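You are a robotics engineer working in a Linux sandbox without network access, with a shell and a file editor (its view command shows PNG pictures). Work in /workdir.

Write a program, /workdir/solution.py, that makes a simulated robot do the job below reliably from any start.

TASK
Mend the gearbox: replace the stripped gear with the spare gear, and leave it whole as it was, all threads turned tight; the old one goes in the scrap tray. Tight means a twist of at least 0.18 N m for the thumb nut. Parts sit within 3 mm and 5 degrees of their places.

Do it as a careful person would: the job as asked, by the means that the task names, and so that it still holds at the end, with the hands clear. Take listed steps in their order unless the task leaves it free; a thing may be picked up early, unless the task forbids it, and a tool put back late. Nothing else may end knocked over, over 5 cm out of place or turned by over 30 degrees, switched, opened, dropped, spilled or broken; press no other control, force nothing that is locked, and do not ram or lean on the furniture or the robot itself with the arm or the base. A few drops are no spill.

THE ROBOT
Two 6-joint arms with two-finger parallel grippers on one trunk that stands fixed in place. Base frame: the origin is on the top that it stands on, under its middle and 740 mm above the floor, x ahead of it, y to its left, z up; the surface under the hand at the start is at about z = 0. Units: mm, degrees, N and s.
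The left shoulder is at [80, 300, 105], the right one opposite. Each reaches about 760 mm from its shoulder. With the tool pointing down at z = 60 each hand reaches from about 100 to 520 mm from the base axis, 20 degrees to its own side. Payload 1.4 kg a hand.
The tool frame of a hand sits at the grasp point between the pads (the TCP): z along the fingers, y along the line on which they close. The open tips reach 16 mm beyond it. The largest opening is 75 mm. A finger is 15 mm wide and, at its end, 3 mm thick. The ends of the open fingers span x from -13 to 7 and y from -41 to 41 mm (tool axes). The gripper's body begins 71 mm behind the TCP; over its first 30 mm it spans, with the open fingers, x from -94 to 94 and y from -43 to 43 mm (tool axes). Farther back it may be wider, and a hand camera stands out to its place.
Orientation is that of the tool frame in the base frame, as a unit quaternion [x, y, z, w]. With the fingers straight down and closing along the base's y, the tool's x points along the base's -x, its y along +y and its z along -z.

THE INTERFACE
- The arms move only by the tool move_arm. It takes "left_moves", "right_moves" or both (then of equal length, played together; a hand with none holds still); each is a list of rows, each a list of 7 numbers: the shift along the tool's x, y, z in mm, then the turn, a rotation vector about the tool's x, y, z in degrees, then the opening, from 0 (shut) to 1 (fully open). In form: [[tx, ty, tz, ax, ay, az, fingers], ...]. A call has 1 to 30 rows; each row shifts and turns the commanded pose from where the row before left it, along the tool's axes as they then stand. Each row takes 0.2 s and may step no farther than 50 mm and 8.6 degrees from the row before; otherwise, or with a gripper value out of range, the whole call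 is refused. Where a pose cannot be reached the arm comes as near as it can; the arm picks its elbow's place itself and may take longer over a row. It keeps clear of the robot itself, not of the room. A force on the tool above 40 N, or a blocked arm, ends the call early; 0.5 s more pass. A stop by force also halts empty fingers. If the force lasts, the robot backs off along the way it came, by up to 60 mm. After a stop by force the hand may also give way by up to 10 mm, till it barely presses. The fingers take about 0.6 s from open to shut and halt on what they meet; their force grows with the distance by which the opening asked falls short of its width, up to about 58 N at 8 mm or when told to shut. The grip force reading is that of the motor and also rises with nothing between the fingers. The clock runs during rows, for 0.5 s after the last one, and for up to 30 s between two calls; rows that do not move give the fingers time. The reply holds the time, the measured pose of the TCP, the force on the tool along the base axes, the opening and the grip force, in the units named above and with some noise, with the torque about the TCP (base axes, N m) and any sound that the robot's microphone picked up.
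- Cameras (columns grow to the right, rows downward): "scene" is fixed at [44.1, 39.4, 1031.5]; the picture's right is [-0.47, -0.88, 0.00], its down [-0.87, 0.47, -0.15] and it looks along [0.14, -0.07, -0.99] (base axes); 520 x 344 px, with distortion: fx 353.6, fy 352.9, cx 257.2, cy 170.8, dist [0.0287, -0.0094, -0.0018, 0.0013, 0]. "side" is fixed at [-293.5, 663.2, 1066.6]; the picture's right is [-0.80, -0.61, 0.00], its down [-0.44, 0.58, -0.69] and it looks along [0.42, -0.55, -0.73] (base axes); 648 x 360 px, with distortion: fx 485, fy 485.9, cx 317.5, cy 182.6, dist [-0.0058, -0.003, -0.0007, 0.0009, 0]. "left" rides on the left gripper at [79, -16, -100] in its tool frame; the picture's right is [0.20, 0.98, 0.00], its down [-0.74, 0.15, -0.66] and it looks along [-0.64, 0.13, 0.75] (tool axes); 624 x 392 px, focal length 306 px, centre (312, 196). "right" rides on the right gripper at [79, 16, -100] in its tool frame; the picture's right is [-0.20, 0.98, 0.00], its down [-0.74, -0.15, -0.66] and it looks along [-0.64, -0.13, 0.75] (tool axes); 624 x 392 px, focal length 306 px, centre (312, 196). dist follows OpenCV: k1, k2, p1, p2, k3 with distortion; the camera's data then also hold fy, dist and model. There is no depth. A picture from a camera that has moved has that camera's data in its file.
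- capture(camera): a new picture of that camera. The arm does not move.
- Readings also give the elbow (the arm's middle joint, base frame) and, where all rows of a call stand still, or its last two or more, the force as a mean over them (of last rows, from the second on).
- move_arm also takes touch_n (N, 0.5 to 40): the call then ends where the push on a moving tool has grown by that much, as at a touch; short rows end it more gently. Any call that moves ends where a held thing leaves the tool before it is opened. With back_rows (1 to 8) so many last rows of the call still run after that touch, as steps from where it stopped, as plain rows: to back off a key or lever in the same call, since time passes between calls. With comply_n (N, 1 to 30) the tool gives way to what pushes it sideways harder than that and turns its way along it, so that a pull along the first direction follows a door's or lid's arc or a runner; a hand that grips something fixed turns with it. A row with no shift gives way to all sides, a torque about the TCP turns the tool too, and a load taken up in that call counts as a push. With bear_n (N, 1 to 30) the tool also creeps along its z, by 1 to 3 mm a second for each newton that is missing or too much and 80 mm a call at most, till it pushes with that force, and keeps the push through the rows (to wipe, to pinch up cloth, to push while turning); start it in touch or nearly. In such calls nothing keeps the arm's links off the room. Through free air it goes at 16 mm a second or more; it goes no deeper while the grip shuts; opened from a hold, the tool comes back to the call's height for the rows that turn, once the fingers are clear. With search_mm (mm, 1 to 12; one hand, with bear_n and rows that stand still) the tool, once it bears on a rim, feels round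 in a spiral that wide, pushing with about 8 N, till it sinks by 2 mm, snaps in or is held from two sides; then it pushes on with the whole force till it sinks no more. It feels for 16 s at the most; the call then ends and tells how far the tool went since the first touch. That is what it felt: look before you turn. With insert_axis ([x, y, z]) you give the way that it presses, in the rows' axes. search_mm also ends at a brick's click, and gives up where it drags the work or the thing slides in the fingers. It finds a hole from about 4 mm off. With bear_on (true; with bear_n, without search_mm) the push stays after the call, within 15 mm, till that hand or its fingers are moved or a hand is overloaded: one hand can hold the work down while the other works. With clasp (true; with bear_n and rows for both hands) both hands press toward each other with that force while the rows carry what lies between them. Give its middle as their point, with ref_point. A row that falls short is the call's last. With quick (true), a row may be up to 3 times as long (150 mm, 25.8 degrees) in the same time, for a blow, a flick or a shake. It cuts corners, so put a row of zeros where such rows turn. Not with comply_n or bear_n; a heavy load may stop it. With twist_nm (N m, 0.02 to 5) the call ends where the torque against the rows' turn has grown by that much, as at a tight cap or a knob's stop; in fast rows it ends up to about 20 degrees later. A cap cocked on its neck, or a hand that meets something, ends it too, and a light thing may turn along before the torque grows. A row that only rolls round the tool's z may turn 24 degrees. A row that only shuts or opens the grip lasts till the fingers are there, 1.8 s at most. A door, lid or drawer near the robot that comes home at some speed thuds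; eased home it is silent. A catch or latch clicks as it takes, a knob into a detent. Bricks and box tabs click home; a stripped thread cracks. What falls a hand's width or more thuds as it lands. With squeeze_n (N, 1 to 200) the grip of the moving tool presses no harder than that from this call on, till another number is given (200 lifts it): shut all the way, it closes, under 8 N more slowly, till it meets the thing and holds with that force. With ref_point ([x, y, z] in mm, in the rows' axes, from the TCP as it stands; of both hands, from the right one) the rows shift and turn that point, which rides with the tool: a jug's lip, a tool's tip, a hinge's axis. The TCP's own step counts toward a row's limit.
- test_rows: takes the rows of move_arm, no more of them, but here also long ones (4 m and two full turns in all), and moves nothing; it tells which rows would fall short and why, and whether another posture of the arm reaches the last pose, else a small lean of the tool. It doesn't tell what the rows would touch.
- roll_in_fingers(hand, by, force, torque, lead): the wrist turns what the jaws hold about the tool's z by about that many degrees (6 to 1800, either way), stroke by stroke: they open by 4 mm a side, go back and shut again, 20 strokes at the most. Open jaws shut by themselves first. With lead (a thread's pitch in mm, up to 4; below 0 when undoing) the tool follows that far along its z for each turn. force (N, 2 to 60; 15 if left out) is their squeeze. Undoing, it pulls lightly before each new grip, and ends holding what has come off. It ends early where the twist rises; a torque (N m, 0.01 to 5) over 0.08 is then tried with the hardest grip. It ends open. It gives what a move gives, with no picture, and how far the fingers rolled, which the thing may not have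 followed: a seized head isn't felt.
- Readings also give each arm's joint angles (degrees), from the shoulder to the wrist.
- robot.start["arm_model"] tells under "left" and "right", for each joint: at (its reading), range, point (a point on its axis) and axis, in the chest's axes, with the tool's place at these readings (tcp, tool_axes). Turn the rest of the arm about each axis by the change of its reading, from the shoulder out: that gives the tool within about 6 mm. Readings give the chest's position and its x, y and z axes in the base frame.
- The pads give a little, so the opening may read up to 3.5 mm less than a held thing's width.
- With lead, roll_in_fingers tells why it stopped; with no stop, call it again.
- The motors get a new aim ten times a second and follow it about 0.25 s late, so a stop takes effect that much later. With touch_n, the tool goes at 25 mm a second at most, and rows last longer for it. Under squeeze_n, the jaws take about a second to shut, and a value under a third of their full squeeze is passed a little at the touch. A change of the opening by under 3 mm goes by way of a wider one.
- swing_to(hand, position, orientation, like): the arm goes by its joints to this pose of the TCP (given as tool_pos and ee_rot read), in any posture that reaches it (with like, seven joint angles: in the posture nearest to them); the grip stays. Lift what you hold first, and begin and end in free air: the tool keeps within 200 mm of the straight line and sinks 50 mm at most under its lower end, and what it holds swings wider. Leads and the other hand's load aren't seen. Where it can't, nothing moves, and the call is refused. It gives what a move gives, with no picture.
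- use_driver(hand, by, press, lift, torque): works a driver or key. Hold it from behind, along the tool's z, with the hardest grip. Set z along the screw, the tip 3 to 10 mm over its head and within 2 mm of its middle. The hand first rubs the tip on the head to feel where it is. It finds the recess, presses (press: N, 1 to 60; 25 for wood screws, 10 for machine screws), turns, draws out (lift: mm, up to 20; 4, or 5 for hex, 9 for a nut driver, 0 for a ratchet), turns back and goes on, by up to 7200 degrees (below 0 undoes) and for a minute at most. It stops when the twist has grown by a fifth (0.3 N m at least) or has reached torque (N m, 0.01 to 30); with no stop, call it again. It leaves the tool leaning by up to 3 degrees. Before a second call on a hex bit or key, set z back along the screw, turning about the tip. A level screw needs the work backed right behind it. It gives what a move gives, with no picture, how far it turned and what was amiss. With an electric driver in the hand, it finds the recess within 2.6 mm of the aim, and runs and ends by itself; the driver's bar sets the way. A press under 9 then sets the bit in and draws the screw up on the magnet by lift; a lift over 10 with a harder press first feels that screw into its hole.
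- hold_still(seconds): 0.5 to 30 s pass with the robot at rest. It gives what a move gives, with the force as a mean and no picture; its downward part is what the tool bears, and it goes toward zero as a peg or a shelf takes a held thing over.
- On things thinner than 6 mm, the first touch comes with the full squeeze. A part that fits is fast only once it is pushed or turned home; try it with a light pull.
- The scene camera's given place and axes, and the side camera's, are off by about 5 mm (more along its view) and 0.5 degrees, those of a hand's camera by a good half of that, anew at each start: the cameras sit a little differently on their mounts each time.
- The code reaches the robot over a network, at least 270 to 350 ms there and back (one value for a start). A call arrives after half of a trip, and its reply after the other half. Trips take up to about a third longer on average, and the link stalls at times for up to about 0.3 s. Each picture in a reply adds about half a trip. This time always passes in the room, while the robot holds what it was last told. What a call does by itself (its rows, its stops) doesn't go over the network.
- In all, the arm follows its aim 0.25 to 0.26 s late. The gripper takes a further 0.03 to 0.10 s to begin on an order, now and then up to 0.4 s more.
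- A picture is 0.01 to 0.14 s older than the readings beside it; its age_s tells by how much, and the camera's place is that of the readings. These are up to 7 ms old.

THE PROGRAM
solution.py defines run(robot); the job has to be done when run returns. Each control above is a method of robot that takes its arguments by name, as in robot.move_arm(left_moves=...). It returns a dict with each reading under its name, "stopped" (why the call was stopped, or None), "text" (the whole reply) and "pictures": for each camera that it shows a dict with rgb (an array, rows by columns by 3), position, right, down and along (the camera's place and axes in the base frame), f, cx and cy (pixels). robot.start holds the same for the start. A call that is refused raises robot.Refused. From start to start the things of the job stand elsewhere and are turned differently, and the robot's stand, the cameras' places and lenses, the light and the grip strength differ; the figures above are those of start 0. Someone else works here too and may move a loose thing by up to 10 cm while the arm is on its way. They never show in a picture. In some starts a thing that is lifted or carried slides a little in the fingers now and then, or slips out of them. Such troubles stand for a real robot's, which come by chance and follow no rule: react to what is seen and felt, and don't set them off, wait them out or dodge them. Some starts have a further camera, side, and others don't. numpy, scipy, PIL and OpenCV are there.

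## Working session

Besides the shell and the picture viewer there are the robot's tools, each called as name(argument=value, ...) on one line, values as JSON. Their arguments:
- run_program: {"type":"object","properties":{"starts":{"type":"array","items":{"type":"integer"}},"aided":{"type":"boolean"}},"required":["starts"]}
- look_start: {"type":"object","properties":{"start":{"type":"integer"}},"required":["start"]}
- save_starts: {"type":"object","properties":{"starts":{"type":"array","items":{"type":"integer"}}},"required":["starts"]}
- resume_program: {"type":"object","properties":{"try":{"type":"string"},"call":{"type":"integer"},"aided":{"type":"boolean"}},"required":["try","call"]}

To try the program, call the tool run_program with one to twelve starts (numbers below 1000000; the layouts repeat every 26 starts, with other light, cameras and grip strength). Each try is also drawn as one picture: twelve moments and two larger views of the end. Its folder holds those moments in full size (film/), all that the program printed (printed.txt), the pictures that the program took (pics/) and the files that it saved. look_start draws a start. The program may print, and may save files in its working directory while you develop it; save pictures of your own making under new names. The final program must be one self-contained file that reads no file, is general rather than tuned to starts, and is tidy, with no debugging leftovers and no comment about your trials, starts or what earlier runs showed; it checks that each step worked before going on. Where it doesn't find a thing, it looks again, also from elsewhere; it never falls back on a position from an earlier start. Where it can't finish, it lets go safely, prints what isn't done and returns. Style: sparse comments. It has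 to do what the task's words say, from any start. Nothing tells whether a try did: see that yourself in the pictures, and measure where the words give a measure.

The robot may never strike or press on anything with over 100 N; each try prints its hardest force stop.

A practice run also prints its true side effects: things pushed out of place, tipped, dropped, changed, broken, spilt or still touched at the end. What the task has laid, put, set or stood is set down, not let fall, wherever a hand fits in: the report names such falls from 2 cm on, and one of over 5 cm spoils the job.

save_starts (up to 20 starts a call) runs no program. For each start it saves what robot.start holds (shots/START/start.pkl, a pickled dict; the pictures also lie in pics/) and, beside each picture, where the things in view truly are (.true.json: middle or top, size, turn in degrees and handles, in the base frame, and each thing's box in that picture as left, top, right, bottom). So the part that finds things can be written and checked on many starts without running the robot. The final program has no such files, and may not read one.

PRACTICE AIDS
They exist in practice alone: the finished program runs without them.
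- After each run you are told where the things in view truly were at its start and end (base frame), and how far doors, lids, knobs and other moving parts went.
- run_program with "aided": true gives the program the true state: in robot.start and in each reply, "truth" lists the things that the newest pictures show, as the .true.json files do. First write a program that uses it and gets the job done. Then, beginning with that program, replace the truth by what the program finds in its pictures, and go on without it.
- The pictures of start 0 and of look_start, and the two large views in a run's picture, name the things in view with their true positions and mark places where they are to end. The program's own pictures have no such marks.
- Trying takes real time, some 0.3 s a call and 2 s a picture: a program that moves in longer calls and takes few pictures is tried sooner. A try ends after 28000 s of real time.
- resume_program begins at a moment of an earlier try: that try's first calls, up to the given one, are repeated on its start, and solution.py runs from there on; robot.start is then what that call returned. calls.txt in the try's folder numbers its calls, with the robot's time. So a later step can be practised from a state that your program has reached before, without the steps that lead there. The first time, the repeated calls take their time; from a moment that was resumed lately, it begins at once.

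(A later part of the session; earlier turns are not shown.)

run_program(starts=[0,1,2,3,4,5,6,7,9,10], aided=true)

```text
start 0: the program crashed; ended at 424 s after 224 calls; force stops 0; side effects: none; picture: runs/027_start0/film.png
truly, at the start (base frame, mm): output gear middle [280.0, -164.0, 66.0], turned -90.0 degrees; spare gear middle [268.0, -291.0, 14.0], turned 103.0 degrees; bearing plate middle [280.0, -137.0, 87.0], turned -90.0 degrees; thumb nut middle [280.0, -65.0, 92.0], turned -90.0 degrees; thumb nut middle [280.0, -209.0, 92.0], turned -90.0 degrees; stripped gear middle [280.0, -126.0, 66.0], turned -90.0 degrees; scrap top [145.0, 133.0, 4.0], turned -123.0 degrees; gearbox leaflet middle [520.0, -37.0, 133.0], turned -83.0 degrees; scrap tray middle [145.0, 133.0, 14.0], turned -123.0 degrees; box of circlips middle [650.0, -488.0, 37.0], turned -92.0 degrees; cross screwdriver middle [390.0, 699.0, 101.0], turned -90.0 degrees; box of motor brushes middle [658.0, -623.0, 37.0], turned -87.0 degrees
truly, at the end (base frame, mm): output gear middle [280.0, -164.0, 66.0], turned -90.0 degrees; spare gear middle [238.0, -307.0, 14.0], turned 84.0 degrees; bearing plate middle [280.0, -137.0, 87.0], turned -90.0 degrees; thumb nut middle [250.0, -5.0, 12.0], turned -156.0 degrees; thumb nut middle [285.0, -284.0, 7.0], turned -172.0 degrees; stripped gear middle [280.0, -126.0, 66.0], turned -90.0 degrees; scrap top [145.0, 133.0, 4.0], turned -123.0 degrees; gearbox leaflet middle [520.0, -37.0, 133.0], turned -83.0 degrees; scrap tray middle [145.0, 133.0, 14.0], turned -123.0 degrees; box of circlips middle [650.0, -488.0, 37.0], turned -92.0 degrees; cross screwdriver middle [390.0, 699.0, 101.0], turned -90.0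 degrees; tool block middle [390.0, 740.0, 35.0], turned -90.0 degrees
[190 365s] DROP thumb nut [-132  -30   74] -> [-132  -40   12] 87 w 0.0
Traceback (most recent call last):
  File "solution.py", line 1566, in run
    cycles(job, list(job.nuts), STUD_TOP, 5)
    ~~~~~~^^^^^^^^^^^^^^^^^^^^^^^^^^^^^^^^^^
  File "solution.py", line 1548, in cycles
    h.settle(job.over_place(top + 8, job.crosswise), .8, 2); job.sight(); job.park(); DROP['left'] = None
                                                                          ~~~~~~~~^^
  File "solution.py", line 1455, in g
    r = f(self, *a, **k); s = SPY[0] and show(self, r, *a, **k)
  File "solution.py", line 1096, in park
    self.carry(raised(T, 34))
    ~~~~~~~~~~^^^^^^^^^^^^^^^
  File "solution.py", line 1061, in carry
    hand.follow([*(raised(E, height - E[2, 3]) for E, height in zip(way, heights)), T], step=25)
    ~~~~~~~~~~~^^^^^^^^^^^^^^^^^^^^^^^^^^^^^^^^^^^^^^^^^^^^^^^^^^^^^^^^^^^^^^^^^^^^^^^^^^^^^^^^^
  File "solution.py", line 692, in follow
    stopped = self.move(*way, **options)
  File "solution.py", line 651, in move
    return self.through([self.stance(T)[1] + self.lag for T in poses], **options)
           ~~~~~~~~~~~~^^^^^^^^^^^^^^^^^^^^^^^^^^^^^^^^^^^^^^^^^^^^^^^^^^^^^^^^^^
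  File "solution.py", line 648, in through
    return self.play(aims[1:], opening, **options)
           ~~~~~~~~~^^^^^^^^^^^^^^^^^^^^^^^^^^^^^^
  File "solution.py", line 625, in play
    self.reply = self.robot.move_arm(**{f'{self.side}_moves': rows}, **options)
                 ~~~~~~~~~~~~~~~~~~~^^^^^^^^^^^^^^^^^^^^^^^^^^^^^^^^^^^^^^^^^^^
  File "solution.py", line 1526, in move
    others = [t.pose[:3, 3] if not t.fitted else job.home(t)[:3, 3] for t in job.things if t.name == name and t is not h.held]
              ~~~~~~^^^^^^^
TypeError: 'NoneType' object is not subscriptable

start 1: the program ran to its end; ended at 433 s after 212 calls; force stops 0; side effects: none; picture: runs/027_start1/film.png
truly, at the start (base frame, mm): motor pinion middle [299.0, -115.0, 61.0], turned -45.0 degrees; output gear middle [349.0, -166.0, 66.0], turned -45.0 degrees; spare gear middle [352.0, -379.0, 14.0], turned -124.0 degrees; bearing plate middle [330.0, -146.0, 87.0], turned -45.0 degrees; thumb nut middle [279.0, -95.0, 92.0], turned -45.0 degrees; thumb nut middle [381.0, -197.0, 92.0], turned -45.0 degrees; stripped gear middle [323.0, -139.0, 66.0], turned -45.0 degrees; scrap top [161.0, -19.0, 4.0], turned -104.0 degrees; gearbox leaflet middle [485.0, 14.0, 133.0], turned -48.0 degrees; scrap tray middle [161.0, -19.0, 14.0], turned -104.0 degrees
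truly, at the end (base frame, mm): motor pinion middle [299.0, -115.0, 61.0], turned -45.0 degrees; output gear middle [349.0, -166.0, 66.0], turned -45.0 degrees; spare gear middle [352.0, -379.0, 14.0], turned -124.0 degrees; bearing plate middle [330.0, -146.0, 87.0], turned -45.0 degrees; thumb nut middle [279.0, -95.0, 98.0], turned -97.0 degrees; thumb nut middle [426.0, -270.0, 7.0], turned -131.0 degrees; stripped gear middle [323.0, -139.0, 66.0], turned -45.0 degrees; scrap top [161.0, -19.0, 4.0], turned -104.0 degrees; scrap tray middle [161.0, -19.0, 14.0], turned -104.0 degrees
[200 403s] DROP thumb nut [-71 -19 105] -> [-72   1  98] 0 w 0.3
[212 432s] stop blocked

start 2: the program crashed; ended at 583 s after 321 calls; force stops 0; side effects: none; picture: runs/027_start2/film.png
truly, at the start (base frame, mm): motor pinion middle [380.0, 196.0, 61.0], turned -135.0 degrees; output gear middle [329.0, 146.0, 66.0], turned -135.0 degrees; spare gear middle [163.0, 73.0, 14.0], turned 96.0 degrees; bearing plate middle [349.0, 165.0, 87.0], turned -135.0 degrees; thumb nut middle [400.0, 216.0, 92.0], turned -135.0 degrees; thumb nut middle [298.0, 114.0, 92.0], turned -135.0 degrees; stripped gear middle [356.0, 172.0, 66.0], turned -135.0 degrees; scrap top [540.0, 256.0, 4.0], turned -117.0 degrees; box of circlips middle [362.0, -345.0, 37.0], turned -137.0 degrees; box of motor brushes middle [273.0, -446.0, 37.0], turned -132.0 degrees; scrap tray middle [540.0, 256.0, 14.0], turned -117.0 degrees; gearbox leaflet middle [552.0, -19.0, 133.0], turned -128.0 degrees
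truly, at the end (base frame, mm): output gear middle [329.0, 146.0, 66.0], turned -135.0 degrees; spare gear middle [163.0, 73.0, 14.0], turned 96.0 degrees; bearing plate middle [349.0, 165.0, 87.0], turned -135.0 degrees; thumb nut middle [392.0, 306.0, 7.0], turned 21.0 degrees; thumb nut middle [201.0, -101.0, 7.0], turned 86.0 degrees; stripped gear middle [356.0, 172.0, 66.0], turned -135.0 degrees; scrap top [540.0, 256.0, 4.0], turned -117.0 degrees; scrap tray middle [540.0, 256.0, 14.0], turned -117.0 degrees; box of motor brushes middle [273.0, -446.0, 37.0], turned -132.0 degrees; box of circlips middle [362.0, -345.0, 37.0], turned -137.0 degrees; gearbox leaflet middle [552.0, -19.0, 133.0], turned -128.0 degrees
[223 429s] DROP thumb nut [140  -3  55] -> [165  -8   7] 0 w 0.1
[258 476s] DROP thumb nut [-148  -43   29] -> [-141  -38    7] 0 w 0.0
[287 520s] DROP thumb nut [ 71   0 107] -> [301  86   7] 180 w 0.1
Traceback (most recent call last):
  File "solution.py", line 1566, in run
    cycles(job, list(job.nuts), STUD_TOP, 5)
    ~~~~~~^^^^^^^^^^^^^^^^^^^^^^^^^^^^^^^^^^
  File "solution.py", line 1547, in cycles
    job.carry(job.over_place(top + 12, job.crosswise)); job.check_hold(job.sight()[0])
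    ~~~~~~~~~^^^^^^^^^^^^^^^^^^^^^^^^^^^^^^^^^^^^^^^^^
  File "solution.py", line 1061, in carry
    hand.follow([*(raised(E, height - E[2, 3]) for E, height in zip(way, heights)), T], step=25)
    ~~~~~~~~~~~^^^^^^^^^^^^^^^^^^^^^^^^^^^^^^^^^^^^^^^^^^^^^^^^^^^^^^^^^^^^^^^^^^^^^^^^^^^^^^^^^
  File "solution.py", line 692, in follow
    stopped = self.move(*way, **options)
  File "solution.py", line 651, in move
    return self.through([self.stance(T)[1] + self.lag for T in poses], **options)
           ~~~~~~~~~~~~^^^^^^^^^^^^^^^^^^^^^^^^^^^^^^^^^^^^^^^^^^^^^^^^^^^^^^^^^^
  File "solution.py", line 648, in through
    return self.play(aims[1:], opening, **options)
           ~~~~~~~~~^^^^^^^^^^^^^^^^^^^^^^^^^^^^^^
  File "solution.py", line 625, in play
    self.reply = self.robot.move_arm(**{f'{self.side}_moves': rows}, **options)
                 ~~~~~~~~~~~~~~~~~~~^^^^^^^^^^^^^^^^^^^^^^^^^^^^^^^^^^^^^^^^^^^
  File "solution.py", line 1526, in move
    others = [t.pose[:3, 3] if not t.fitted else job.home(t)[:3, 3] for t in job.things if t.name == name and t is not h.held]
              ~~~~~~^^^^^^^
TypeError: 'NoneType' object is not subscriptable

start 3: the program crashed; ended at 421 s after 217 calls; force stops 0; side effects: none; picture: runs/027_start3/film.png
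truly, at the start (base frame, mm): motor pinion middle [380.0, 196.0, 61.0], turned -135.0 degrees; output gear middle [329.0, 146.0, 66.0], turned -135.0 degrees; spare gear middle [257.0, 362.0, 14.0], turned 164.0 degrees; bearing plate middle [349.0, 165.0, 87.0], turned -135.0 degrees; thumb nut middle [400.0, 216.0, 92.0], turned -135.0 degrees; thumb nut middle [298.0, 114.0, 92.0], turned -135.0 degrees; stripped gear middle [356.0, 172.0, 66.0], turned -135.0 degrees; scrap top [487.0, 332.0, 4.0], turned 121.0 degrees; scrap tray middle [487.0, 332.0, 14.0], turned 121.0 degrees; box of circlips middle [362.0, -345.0, 37.0], turned -137.0 degrees; box of motor brushes middle [273.0, -446.0, 37.0], turned -132.0 degrees; gearbox leaflet middle [621.0, 69.0, 133.0], turned -121.0 degrees
truly, at the end (base frame, mm): output gear middle [329.0, 146.0, 66.0], turned -135.0 degrees; spare gear middle [257.0, 362.0, 14.0], turned 164.0 degrees; bearing plate middle [348.0, 165.0, 87.0], turned -135.0 degrees; thumb nut middle [365.0, 256.0, 10.0], turned -159.0 degrees; thumb nut middle [234.0, 54.0, 7.0], turned 137.0 degrees; stripped gear middle [356.0, 172.0, 66.0], turned -135.0 degrees; scrap top [487.0, 332.0, 4.0], turned 121.0 degrees; box of motor brushes middle [273.0, -446.0, 37.0], turned -132.0 degrees; box of circlips middle [362.0, -345.0, 37.0], turned -137.0 degrees; gearbox leaflet middle [621.0, 69.0, 133.0], turned -121.0 degrees; scrap tray middle [487.0, 332.0, 14.0], turned 121.0 degrees
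[184 365s] DROP thumb nut [-95 -62  60] -> [-80 -57  10] 166 w 0.2
Traceback (most recent call last):
  File "solution.py", line 1566, in run
    cycles(job, list(job.nuts), STUD_TOP, 5)
    ~~~~~~^^^^^^^^^^^^^^^^^^^^^^^^^^^^^^^^^^
  File "solution.py", line 1547, in cycles
    job.carry(job.over_place(top + 12, job.crosswise)); job.check_hold(job.sight()[0])
    ~~~~~~~~~^^^^^^^^^^^^^^^^^^^^^^^^^^^^^^^^^^^^^^^^^
  File "solution.py", line 1061, in carry
    hand.follow([*(raised(E, height - E[2, 3]) for E, height in zip(way, heights)), T], step=25)
    ~~~~~~~~~~~^^^^^^^^^^^^^^^^^^^^^^^^^^^^^^^^^^^^^^^^^^^^^^^^^^^^^^^^^^^^^^^^^^^^^^^^^^^^^^^^^
  File "solution.py", line 692, in follow
    stopped = self.move(*way, **options)
  File "solution.py", line 651, in move
    return self.through([self.stance(T)[1] + self.lag for T in poses], **options)
           ~~~~~~~~~~~~^^^^^^^^^^^^^^^^^^^^^^^^^^^^^^^^^^^^^^^^^^^^^^^^^^^^^^^^^^
  File "solution.py", line 648, in through
    return self.play(aims[1:], opening, **options)
           ~~~~~~~~~^^^^^^^^^^^^^^^^^^^^^^^^^^^^^^
  File "solution.py", line 625, in play
    self.reply = self.robot.move_arm(**{f'{self.side}_moves': rows}, **options)
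                 ~~~~~~~~~~~~~~~~~~~^^^^^^^^^^^^^^^^^^^^^^^^^^^^^^^^^^^^^^^^^^^
  File "solution.py", line 1526, in move
    others = [t.pose[:3, 3] if not t.fitted else job.home(t)[:3, 3] for t in job.things if t.name == name and t is not h.held]
              ~~~~~~^^^^^^^
TypeError: 'NoneType' object is not subscriptable

start 4: the program ran to its end; ended at 771 s after 442 calls; force stops 0; side effects: none; picture: runs/027_start4/film.png
truly, at the start (base frame, mm): motor pinion middle [230.0, -93.0, 61.0], turned -90.0 degrees; output gear middle [230.0, -164.0, 66.0], turned -90.0 degrees; spare gear middle [311.0, -361.0, 14.0], turned -127.0 degrees; bearing plate middle [230.0, -137.0, 87.0], turned -90.0 degrees; thumb nut middle [230.0, -65.0, 92.0], turned -90.0 degrees; thumb nut middle [230.0, -209.0, 92.0], turned -90.0 degrees; stripped gear middle [230.0, -126.0, 66.0], turned -90.0 degrees; scrap top [103.0, 126.0, 4.0], turned -63.0 degrees; box of circlips middle [600.0, -488.0, 37.0], turned -92.0 degrees; gearbox leaflet middle [537.0, -24.0, 133.0], turned -86.0 degrees; scrap tray middle [103.0, 126.0, 14.0], turned -63.0 degrees; box of motor brushes middle [608.0, -623.0, 37.0], turned -87.0 degrees; cross screwdriver middle [340.0, 699.0, 101.0], turned -90.0 degrees
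truly, at the end (base frame, mm): motor pinion middle [230.0, -93.0, 61.0], turned -90.0 degrees; output gear middle [230.0, -164.0, 66.0], turned -90.0 degrees; spare gear middle [290.0, -203.0, 14.0], turned -29.0 degrees; bearing plate middle [339.0, -210.0, 7.0], turned -88.0 degrees; thumb nut middle [200.0, 6.0, 7.0], turned 53.0 degrees; thumb nut middle [253.0, -260.0, 7.0], turned 168.0 degrees; stripped gear middle [101.0, 127.0, 18.0], turned -9.0 degrees; scrap top [103.0, 126.0, 4.0], turned -63.0 degrees; scrap tray middle [103.0, 126.0, 14.0], turned -63.0 degrees; cross screwdriver middle [340.0, 699.0, 101.0], turned -90.0 degrees; tool block middle [340.0, 740.0, 35.0], turned -90.0 degrees; electric cross screwdriver middle [339.0, 782.0, 159.0], turned -90.0 degrees
[241 443s]   !! ['heard: thud']
[244 447s] DROP thumb nut [149  28  68] -> [118  14   7] 0 w 0.2
[270 483s] DROP thumb nut [-95   5 107] -> [-138   -4    7] 0 w 0.0
[292 512s] DROP thumb nut [123  27  72] -> [-138   -4    7] 0 w 0.0
[405 698s] DROP spare gear [  4  29 105] -> [ 44 100  27] 112 w 0.2
[430 744s] trouble the bearing plate is no longer where it was seen

start 5: the program crashed; ended at 551 s after 311 calls; force stops 0; side effects: none; picture: runs/027_start5/film.png
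truly, at the start (base frame, mm): output gear middle [259.0, 75.0, 66.0], turned -135.0 degrees; spare gear middle [148.0, -54.0, 14.0], turned 60.0 degrees; bearing plate middle [278.0, 94.0, 87.0], turned -135.0 degrees; thumb nut middle [329.0, 145.0, 92.0], turned -135.0 degrees; thumb nut middle [227.0, 43.0, 92.0], turned -135.0 degrees; stripped gear middle [285.0, 102.0, 66.0], turned -135.0 degrees; scrap top [386.0, 307.0, 4.0], turned -165.0 degrees; scrap tray middle [386.0, 307.0, 14.0], turned -165.0 degrees; box of circlips middle [292.0, -415.0, 37.0], turned -137.0 degrees; gearbox leaflet middle [576.0, -18.0, 133.0], turned -147.0 degrees; box of motor brushes middle [202.0, -517.0, 37.0], turned -132.0 degrees
truly, at the end (base frame, mm): motor pinion middle [309.0, 125.0, 61.0], turned -135.0 degrees; output gear middle [259.0, 75.0, 66.0], turned -135.0 degrees; spare gear middle [148.0, -54.0, 14.0], turned 60.0 degrees; bearing plate middle [278.0, 94.0, 87.0], turned -135.0 degrees; thumb nut middle [417.0, 176.0, 12.0], turned -38.0 degrees; thumb nut middle [227.0, 43.0, 98.0], turned 142.0 degrees; stripped gear middle [285.0, 102.0, 66.0], turned -135.0 degrees; scrap top [386.0, 307.0, 4.0], turned -165.0 degrees; box of motor brushes middle [202.0, -517.0, 37.0], turned -132.0 degrees; box of circlips middle [292.0, -415.0, 37.0], turned -137.0 degrees; scrap tray middle [386.0, 307.0, 14.0], turned -165.0 degrees; gearbox leaflet middle [576.0, -18.0, 133.0], turned -147.0 degrees
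[240 442s] DROP thumb nut [144 -25  31] -> [149 -11   7] 0 w 0.0
[271 484s] DROP thumb nut [-162   10   26] -> [-151   50   12] 87 w 0.3
Traceback (most recent call last):
  File "solution.py", line 1566, in run
    cycles(job, list(job.nuts), STUD_TOP, 5)
    ~~~~~~^^^^^^^^^^^^^^^^^^^^^^^^^^^^^^^^^^
  File "solution.py", line 1548, in cycles
    h.settle(job.over_place(top + 8, job.crosswise), .8, 2); job.sight(); job.park(); DROP['left'] = None
                                                                          ~~~~~~~~^^
  File "solution.py", line 1455, in g
    r = f(self, *a, **k); s = SPY[0] and show(self, r, *a, **k)
  File "solution.py", line 1096, in park
    self.carry(raised(T, 34))
    ~~~~~~~~~~^^^^^^^^^^^^^^^
  File "solution.py", line 1061, in carry
    hand.follow([*(raised(E, height - E[2, 3]) for E, height in zip(way, heights)), T], step=25)
    ~~~~~~~~~~~^^^^^^^^^^^^^^^^^^^^^^^^^^^^^^^^^^^^^^^^^^^^^^^^^^^^^^^^^^^^^^^^^^^^^^^^^^^^^^^^^
  File "solution.py", line 692, in follow
    stopped = self.move(*way, **options)
  File "solution.py", line 651, in move
    return self.through([self.stance(T)[1] + self.lag for T in poses], **options)
           ~~~~~~~~~~~~^^^^^^^^^^^^^^^^^^^^^^^^^^^^^^^^^^^^^^^^^^^^^^^^^^^^^^^^^^
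  File "solution.py", line 648, in through
    return self.play(aims[1:], opening, **options)
           ~~~~~~~~~^^^^^^^^^^^^^^^^^^^^^^^^^^^^^^
  File "solution.py", line 625, in play
    self.reply = self.robot.move_arm(**{f'{self.side}_moves': rows}, **options)
                 ~~~~~~~~~~~~~~~~~~~^^^^^^^^^^^^^^^^^^^^^^^^^^^^^^^^^^^^^^^^^^^
  File "solution.py", line 1526, in move
    others = [t.pose[:3, 3] if not t.fitted else job.home(t)[:3, 3] for t in job.things if t.name == name and t is not h.held]
              ~~~~~~^^^^^^^
TypeError: 'NoneType' object is not subscriptable

start 6: the program ran to its end; ended at 1026 s after 578 calls; force stops 6, the hardest at 46 N; side effects: sd nut2 on the floor; picture: runs/027_start6/film.png
truly, at the start (base frame, mm): motor pinion middle [380.0, 196.0, 61.0], turned -135.0 degrees; output gear middle [329.0, 146.0, 66.0], turned -135.0 degrees; spare gear middle [140.0, 87.0, 14.0], turned 175.0 degrees; bearing plate middle [349.0, 165.0, 87.0], turned -135.0 degrees; thumb nut middle [400.0, 216.0, 92.0], turned -135.0 degrees; thumb nut middle [298.0, 114.0, 92.0], turned -135.0 degrees; stripped gear middle [356.0, 172.0, 66.0], turned -135.0 degrees; scrap top [420.0, 448.0, 4.0], turned -160.0 degrees; box of circlips middle [362.0, -345.0, 37.0], turned -137.0 degrees; scrap tray middle [420.0, 448.0, 14.0], turned -160.0 degrees; box of motor brushes middle [273.0, -446.0, 37.0], turned -132.0 degrees; gearbox leaflet middle [599.0, 41.0, 133.0], turned -148.0 degrees
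truly, at the end (base frame, mm): motor pinion middle [380.0, 196.0, 61.0], turned -135.0 degrees; output gear middle [329.0, 145.0, 66.0], turned -135.0 degrees; spare gear middle [120.0, 298.0, 14.0], turned -156.0 degrees; bearing plate middle [293.0, 223.0, 7.0], turned -136.0 degrees; thumb nut middle [446.0, 267.0, 12.0], turned -77.0 degrees; stripped gear middle [421.0, 450.0, 18.0], turned -71.0 degrees; scrap top [420.0, 448.0, 4.0], turned -160.0 degrees; box of motor brushes middle [273.0, -446.0, 37.0], turned -132.0 degrees; scrap tray middle [420.0, 448.0, 14.0], turned -160.0 degrees; box of circlips middle [362.0, -345.0, 37.0], turned -137.0 degrees; gearbox leaflet middle [599.0, 41.0, 133.0], turned -148.0 degrees
[226 427s]   !! ['heard: thud, thud']
[228 428s] DROP thumb nut [110   0 104] -> [-657  -51 -733] 0 w 0.2
[254 464s] DROP thumb nut [-121  -23  100] -> [-145  -10   12] 87 w 0.0
[297 576s] trouble the thumb nut was not found
[380 722s] DROP spare gear [ 18 -39  96] -> [  63 -263   14] 0 w 0.1
[412 797s] trouble the spare gear was not found
[447 827s] trouble the spare gear lies out of reach
[482 870s] trouble the spare gear lies out of reach
[501 912s] DROP bearing plate [-14 -48  87] -> [ -6 -88   7] 0 w 0.0
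[522 949s]   !! ['stopped in row 1 (left hand): the force on the tool passed its limit at 46 N (the readings are from after the stop); the commanded p
[528 956s]   !! ['stopped in row 1 (left hand): the force on the tool passed its limit at 43 N (the readings are from after the stop); the commanded p
[530 958s] trouble no grip on the bearing plate
[545 982s]   !! ['stopped in row 1 (left hand): the force on the tool passed its limit at 46 N (the readings are from after the stop); the commanded p
[551 989s]   !! ['stopped in row 1 (left hand): the force on the tool passed its limit at 44 N (the readings are from after the stop); the commanded p
[553 991s] trouble no grip on the bearing plate
[568 1014s]   !! ['stopped in row 1 (left hand): the force on the tool passed its limit at 45 N (the readings are from after the stop); the commanded 
[574 1021s]   !! ['stopped in row 1 (left hand): the force on the tool passed its limit at 41 N (the readings are from after the stop); the commanded 
[576 1024s] trouble no grip on the bearing plate

start 7: the program ran to its end; ended at 931 s after 549 calls; force stops 0; side effects: none; picture: runs/027_start7/film.png
truly, at the start (base frame, mm): motor pinion middle [280.0, -43.0, 61.0], turned -90.0 degrees; output gear middle [280.0, -114.0, 66.0], turned -90.0 degrees; spare gear middle [174.0, -381.0, 14.0], turned -156.0 degrees; bearing plate middle [280.0, -87.0, 87.0], turned -90.0 degrees; thumb nut middle [280.0, -15.0, 92.0], turned -90.0 degrees; thumb nut middle [280.0, -159.0, 92.0], turned -90.0 degrees; stripped gear middle [280.0, -76.0, 66.0], turned -90.0 degrees; scrap top [197.0, 184.0, 4.0], turned -63.0 degrees; scrap tray middle [197.0, 184.0, 14.0], turned -63.0 degrees; gearbox leaflet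 middle [585.0, -80.0, 133.0], turned -84.0 degrees; box of circlips middle [650.0, -438.0, 37.0], turned -92.0 degrees; box of motor brushes middle [658.0, -573.0, 37.0], turned -87.0 degrees
truly, at the end (base frame, mm): output gear middle [280.0, -114.0, 66.0], turned -90.0 degrees; spare gear middle [383.0, -67.0, 14.0], turned 27.0 degrees; bearing plate middle [280.0, -87.0, 87.0], turned -90.0 degrees; thumb nut middle [140.0, 35.0, 7.0], turned -153.0 degrees; thumb nut middle [266.0, -493.0, 7.0], turned -99.0 degrees; stripped gear middle [201.0, 192.0, 18.0], turned -17.0 degrees; scrap top [197.0, 184.0, 4.0], turned -63.0 degrees; scrap tray middle [197.0, 184.0, 14.0], turned -63.0 degrees
[241 442s] DROP thumb nut [117   2 106] -> [139   4   7] 0 w 0.0
[309 535s] DROP thumb nut [ 76   1 107] -> [410 -19   7] 0 w 0.1
[316 545s] trouble the thumb nut is no longer where it was seen
[331 566s] the bearing plate slipped out of the fingers; trying again
[405 685s] DROP spare gear [275 -22  42] -> [289 -59  14] 0 w 0.1
[435 728s] DROP spare gear [251   8  42] -> [268 -16  14] 0 w 0.0
[466 775s] DROP spare gear [  1  13 107] -> [-19 150  14] 0 w 0.0
[504 840s] DROP spare gear [-9 -3 93] -> [-15 100  14] 180 w 0.0
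[537 904s] DROP bearing plate [ -9   0 103] -> [ 4 -3 87] 0 w 0.2
[549 929s] stop blocked

start 9: the program ran to its end; ended at 855 s after 503 calls; force stops 1, the hardest at 44 N; side effects: none; picture: runs/027_start9/film.png
truly, at the start (base frame, mm): motor pinion middle [309.0, 125.0, 61.0], turned -135.0 degrees; output gear middle [259.0, 75.0, 66.0], turned -135.0 degrees; spare gear middle [400.0, 180.0, 14.0], turned -44.0 degrees; bearing plate middle [278.0, 94.0, 87.0], turned -135.0 degrees; thumb nut middle [329.0, 145.0, 92.0], turned -135.0 degrees; thumb nut middle [227.0, 43.0, 92.0], turned -135.0 degrees; stripped gear middle [285.0, 102.0, 66.0], turned -135.0 degrees; scrap top [469.0, 311.0, 4.0], turned -148.0 degrees; scrap tray middle [469.0, 311.0, 14.0], turned -148.0 degrees; box of circlips middle [292.0, -415.0, 37.0], turned -137.0 degrees; gearbox leaflet middle [516.0, -29.0, 133.0], turned -154.0 degrees; box of motor brushes middle [202.0, -517.0, 37.0], turned -132.0 degrees
truly, at the end (base frame, mm): motor pinion middle [309.0, 125.0, 61.0], turned -135.0 degrees; output gear middle [259.0, 75.0, 66.0], turned -135.0 degrees; spare gear middle [182.0, 236.0, 14.0], turned -107.0 degrees; bearing plate middle [253.0, 148.0, 7.0], turned -141.0 degrees; thumb nut middle [343.0, 231.0, 12.0], turned 144.0 degrees; thumb nut middle [174.0, 25.0, 7.0], turned -17.0 degrees; stripped gear middle [469.0, 311.0, 18.0], turned -90.0 degrees; scrap top [469.0, 311.0, 4.0], turned -148.0 degrees; box of motor brushes middle [202.0, -517.0, 37.0], turned -132.0 degrees; box of circlips middle [292.0, -415.0, 37.0], turned -137.0 degrees; scrap tray middle [469.0, 311.0, 14.0], turned -148.0 degrees
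[224 423s] DROP thumb nut [ 70  -7 102] -> [-141  -47    7] 0 w 0.3
[284 504s] DROP thumb nut [ 98 -22 124] -> [135 -27   7] 0 w 0.1
[317 546s] DROP thumb nut [-120  -27   88] -> [-130  -52   12] 87 w 0.0
[395 679s] DROP spare gear [-123   24   93] -> [-136   35   14] 0 w 0.0
[427 726s] DROP spare gear [  83 -103   25] -> [  97 -105   14] 0 w 0.0
[452 760s] DROP spare gear [ 34 -38  98] -> [ -21 -148   16] 13 w 0.0
[476 806s]   !! ['stopped in row 1 (left hand): the force on the tool passed its limit at 44 N (the readings are from after the stop); the commanded p
[491 827s] DROP bearing plate [-27 -12 107] -> [ -8 -57   7] 180 w 0.0

start 10: the program crashed; ended at 402 s after 207 calls; force stops 0; side effects: sd nut2 is still touched; picture: runs/027_start10/film.png
truly, at the start (base frame, mm): output gear middle [259.0, 75.0, 66.0], turned -135.0 degrees; spare gear middle [259.0, -58.0, 14.0], turned 159.0 degrees; bearing plate middle [278.0, 94.0, 87.0], turned -135.0 degrees; thumb nut middle [329.0, 145.0, 92.0], turned -135.0 degrees; thumb nut middle [227.0, 43.0, 92.0], turned -135.0 degrees; stripped gear middle [285.0, 102.0, 66.0], turned -135.0 degrees; scrap top [428.0, 224.0, 4.0], turned 153.0 degrees; scrap tray middle [428.0, 224.0, 14.0], turned 153.0 degrees; box of circlips middle [292.0, -415.0, 37.0], turned -137.0 degrees; box of motor brushes middle [202.0, -517.0, 37.0], turned -132.0 degrees; gearbox leaflet middle [554.0, -50.0, 133.0], turned -126.0 degrees
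truly, at the end (base frame, mm): motor pinion middle [309.0, 125.0, 61.0], turned -135.0 degrees; output gear middle [259.0, 75.0, 66.0], turned -135.0 degrees; spare gear middle [259.0, -58.0, 14.0], turned 159.0 degrees; bearing plate middle [278.0, 94.0, 87.0], turned -135.0 degrees; thumb nut middle [276.0, 238.0, 7.0], turned -64.0 degrees; thumb nut middle [227.0, 43.0, 98.0], turned 147.0 degrees; stripped gear middle [285.0, 102.0, 66.0], turned -135.0 degrees; scrap top [428.0, 224.0, 4.0], turned 153.0 degrees; box of motor brushes middle [202.0, -517.0, 37.0], turned -132.0 degrees; box of circlips middle [292.0, -415.0, 37.0], turned -137.0 degrees; scrap tray middle [428.0, 224.0, 14.0], turned 153.0 degrees; gearbox leaflet middle [554.0, -50.0, 133.0], turned -126.0 degrees
[185 370s] trouble the thumb nut slipped out of the fingers
Traceback (most recent call last):
  File "solution.py", line 1566, in run
    cycles(job, list(job.nuts), STUD_TOP, 5)
    ~~~~~~^^^^^^^^^^^^^^^^^^^^^^^^^^^^^^^^^^
  File "solution.py", line 1548, in cycles
    h.settle(job.over_place(top + 8, job.crosswise), .8, 2); job.sight(); job.park(); DROP['left'] = None
    ~~~~~~~~^^^^^^^^^^^^^^^^^^^^^^^^^^^^^^^^^^^^^^^^^^^^^^^
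  File "solution.py", line 1455, in g
    r = f(self, *a, **k); s = SPY[0] and show(self, r, *a, **k)
  File "solution.py", line 674, in settle
    if self.correct(T, .8 if attempt else 1, step=10):
       ~~~~~~~~~~~~^^^^^^^^^^^^^^^^^^^^^^^^^^^^^^^^^^
  File "solution.py", line 659, in correct
    return self.through([self.joints(self.command) + gain * change], **options)
           ~~~~~~~~~~~~^^^^^^^^^^^^^^^^^^^^^^^^^^^^^^^^^^^^^^^^^^^^^^^^^^^^^^^^
  File "solution.py", line 648, in through
    return self.play(aims[1:], opening, **options)
           ~~~~~~~~~^^^^^^^^^^^^^^^^^^^^^^^^^^^^^^
  File "solution.py", line 625, in play
    self.reply = self.robot.move_arm(**{f'{self.side}_moves': rows}, **options)
                 ~~~~~~~~~~~~~~~~~~~^^^^^^^^^^^^^^^^^^^^^^^^^^^^^^^^^^^^^^^^^^^
  File "solution.py", line 1526, in move
    others = [t.pose[:3, 3] if not t.fitted else job.home(t)[:3, 3] for t in job.things if t.name == name and t is not h.held]
              ~~~~~~^^^^^^^
TypeError: 'NoneType' object is not subscriptable
```

```bash
cd /workdir; ls; ls src old runs; wc -l src/*.py; cat mk.sh; cat ed.py
```

```text
base.py
calls.py
e1.py
e2.py
e3.py
e4.py
e5.py
e6.py
ed.py
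exp3.py
exp4.py
exp5.py
exp6.py
lay.py
lg.py
mk.sh
old
pics
proto.py
replay.py
runs
shots
solution.py
src
st7.py
start0
t1.py
t10.py
t11.py
t12.py
t13.py
t2.py
t20.py
t3.py
t4.py
t5.py
t6.py
t7.py
t8.py
t9.py
t_gear.py
t_h.py
v
vis.py
old:
bundle.pkl
bundle.py
bundle2.pkl
errm.py
errm2.py
errm3.py
exp1.py
exp2.py
final_v1.py
fing.pkl
fing3.pkl
fing4.pkl
fing_fit.py
fing_fit2.py
fing_fit3.py
fing_fit4.py
fric.py
fric2.py
kin_probe.py
rough.py
src_ctx2
src_v1

runs:
003_start0
004_start0
005_start0
005_start1
005_start9
006_start0
007_start0
008_start0
009_start0
010_start0
011_start0
012_start0
013_start1
013_start10
013_start11
013_start12
013_start2
013_start3
013_start4
013_start5
013_start6
013_start7
013_start8
013_start9
014_start1
014_start11
014_start17
014_start19
014_start2
014_start22
014_start24
014_start4
014_start5
014_start7
014_start8
014_start9
015_start0
015_start1
015_start12
015_start19
015_start20
015_start22
015_start23
015_start25
015_start3
015_start4
015_start7
015_start8
016_start19
016_start28
016_start32
016_start36
016_start37
016_start39
016_start4
016_start40
016_start41
016_start42
016_start43
016_start8
017_start44
017_start45
017_start46
017_start47
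017_start48
017_start49
017_start50
017_start51
017_start52
017_start53
017_start55
017_start57
018_start44
019_start44
020_start0
020_start1
020_start2
020_start3
020_start4
020_start5
020_start7
020_start9
021_start103
021_start129
021_start155
021_start181
021_start207
021_start233
021_start25
021_start259
021_start285
021_start311
021_start51
021_start77
022_start77
023_start59
023_start62
023_start64
023_start65
023_start67
023_start74
023_start75
023_start77
024_start67
025_start400
025_start401
025_start402
025_start403
025_start404
025_start405
025_start406
025_start407
025_start408
025_start409
025_start415
025_start423
026_start400
026_start402
026_start403
026_start404
026_start405
027_start0
027_start1
027_start10
027_start2
027_start3
027_start4
027_start5
027_start6
027_start7
027_start9

src:
a_geo.py
b_vis.py
c_hand.py
d_job.py
z_dev.py
zz_drop.py
zz_t.py
  134 src/a_geo.py
  375 src/b_vis.py
  218 src/c_hand.py
  690 src/d_job.py
   87 src/z_dev.py
   67 src/zz_drop.py
   17 src/zz_t.py
 1588 total
#!/bin/bash
cat /workdir/src/[a-y]_*.py "$@" > /workdir/solution.py
def sub(f, a, b):
    s=open(f).read(); assert s.count(a)==1, (f, a, s.count(a)); open(f,'w').write(s.replace(a,b))
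def between(f, a, b, new):
    s=open(f).read(); i=s.index(a); j=s.index(b, i); open(f,'w').write(s[:i]+new+s[j:])
J='src/d_job.py'; H='src/c_hand.py'; V='src/b_vis.py'; G='src/a_geo.py'; Z='src/z_dev.py'
```

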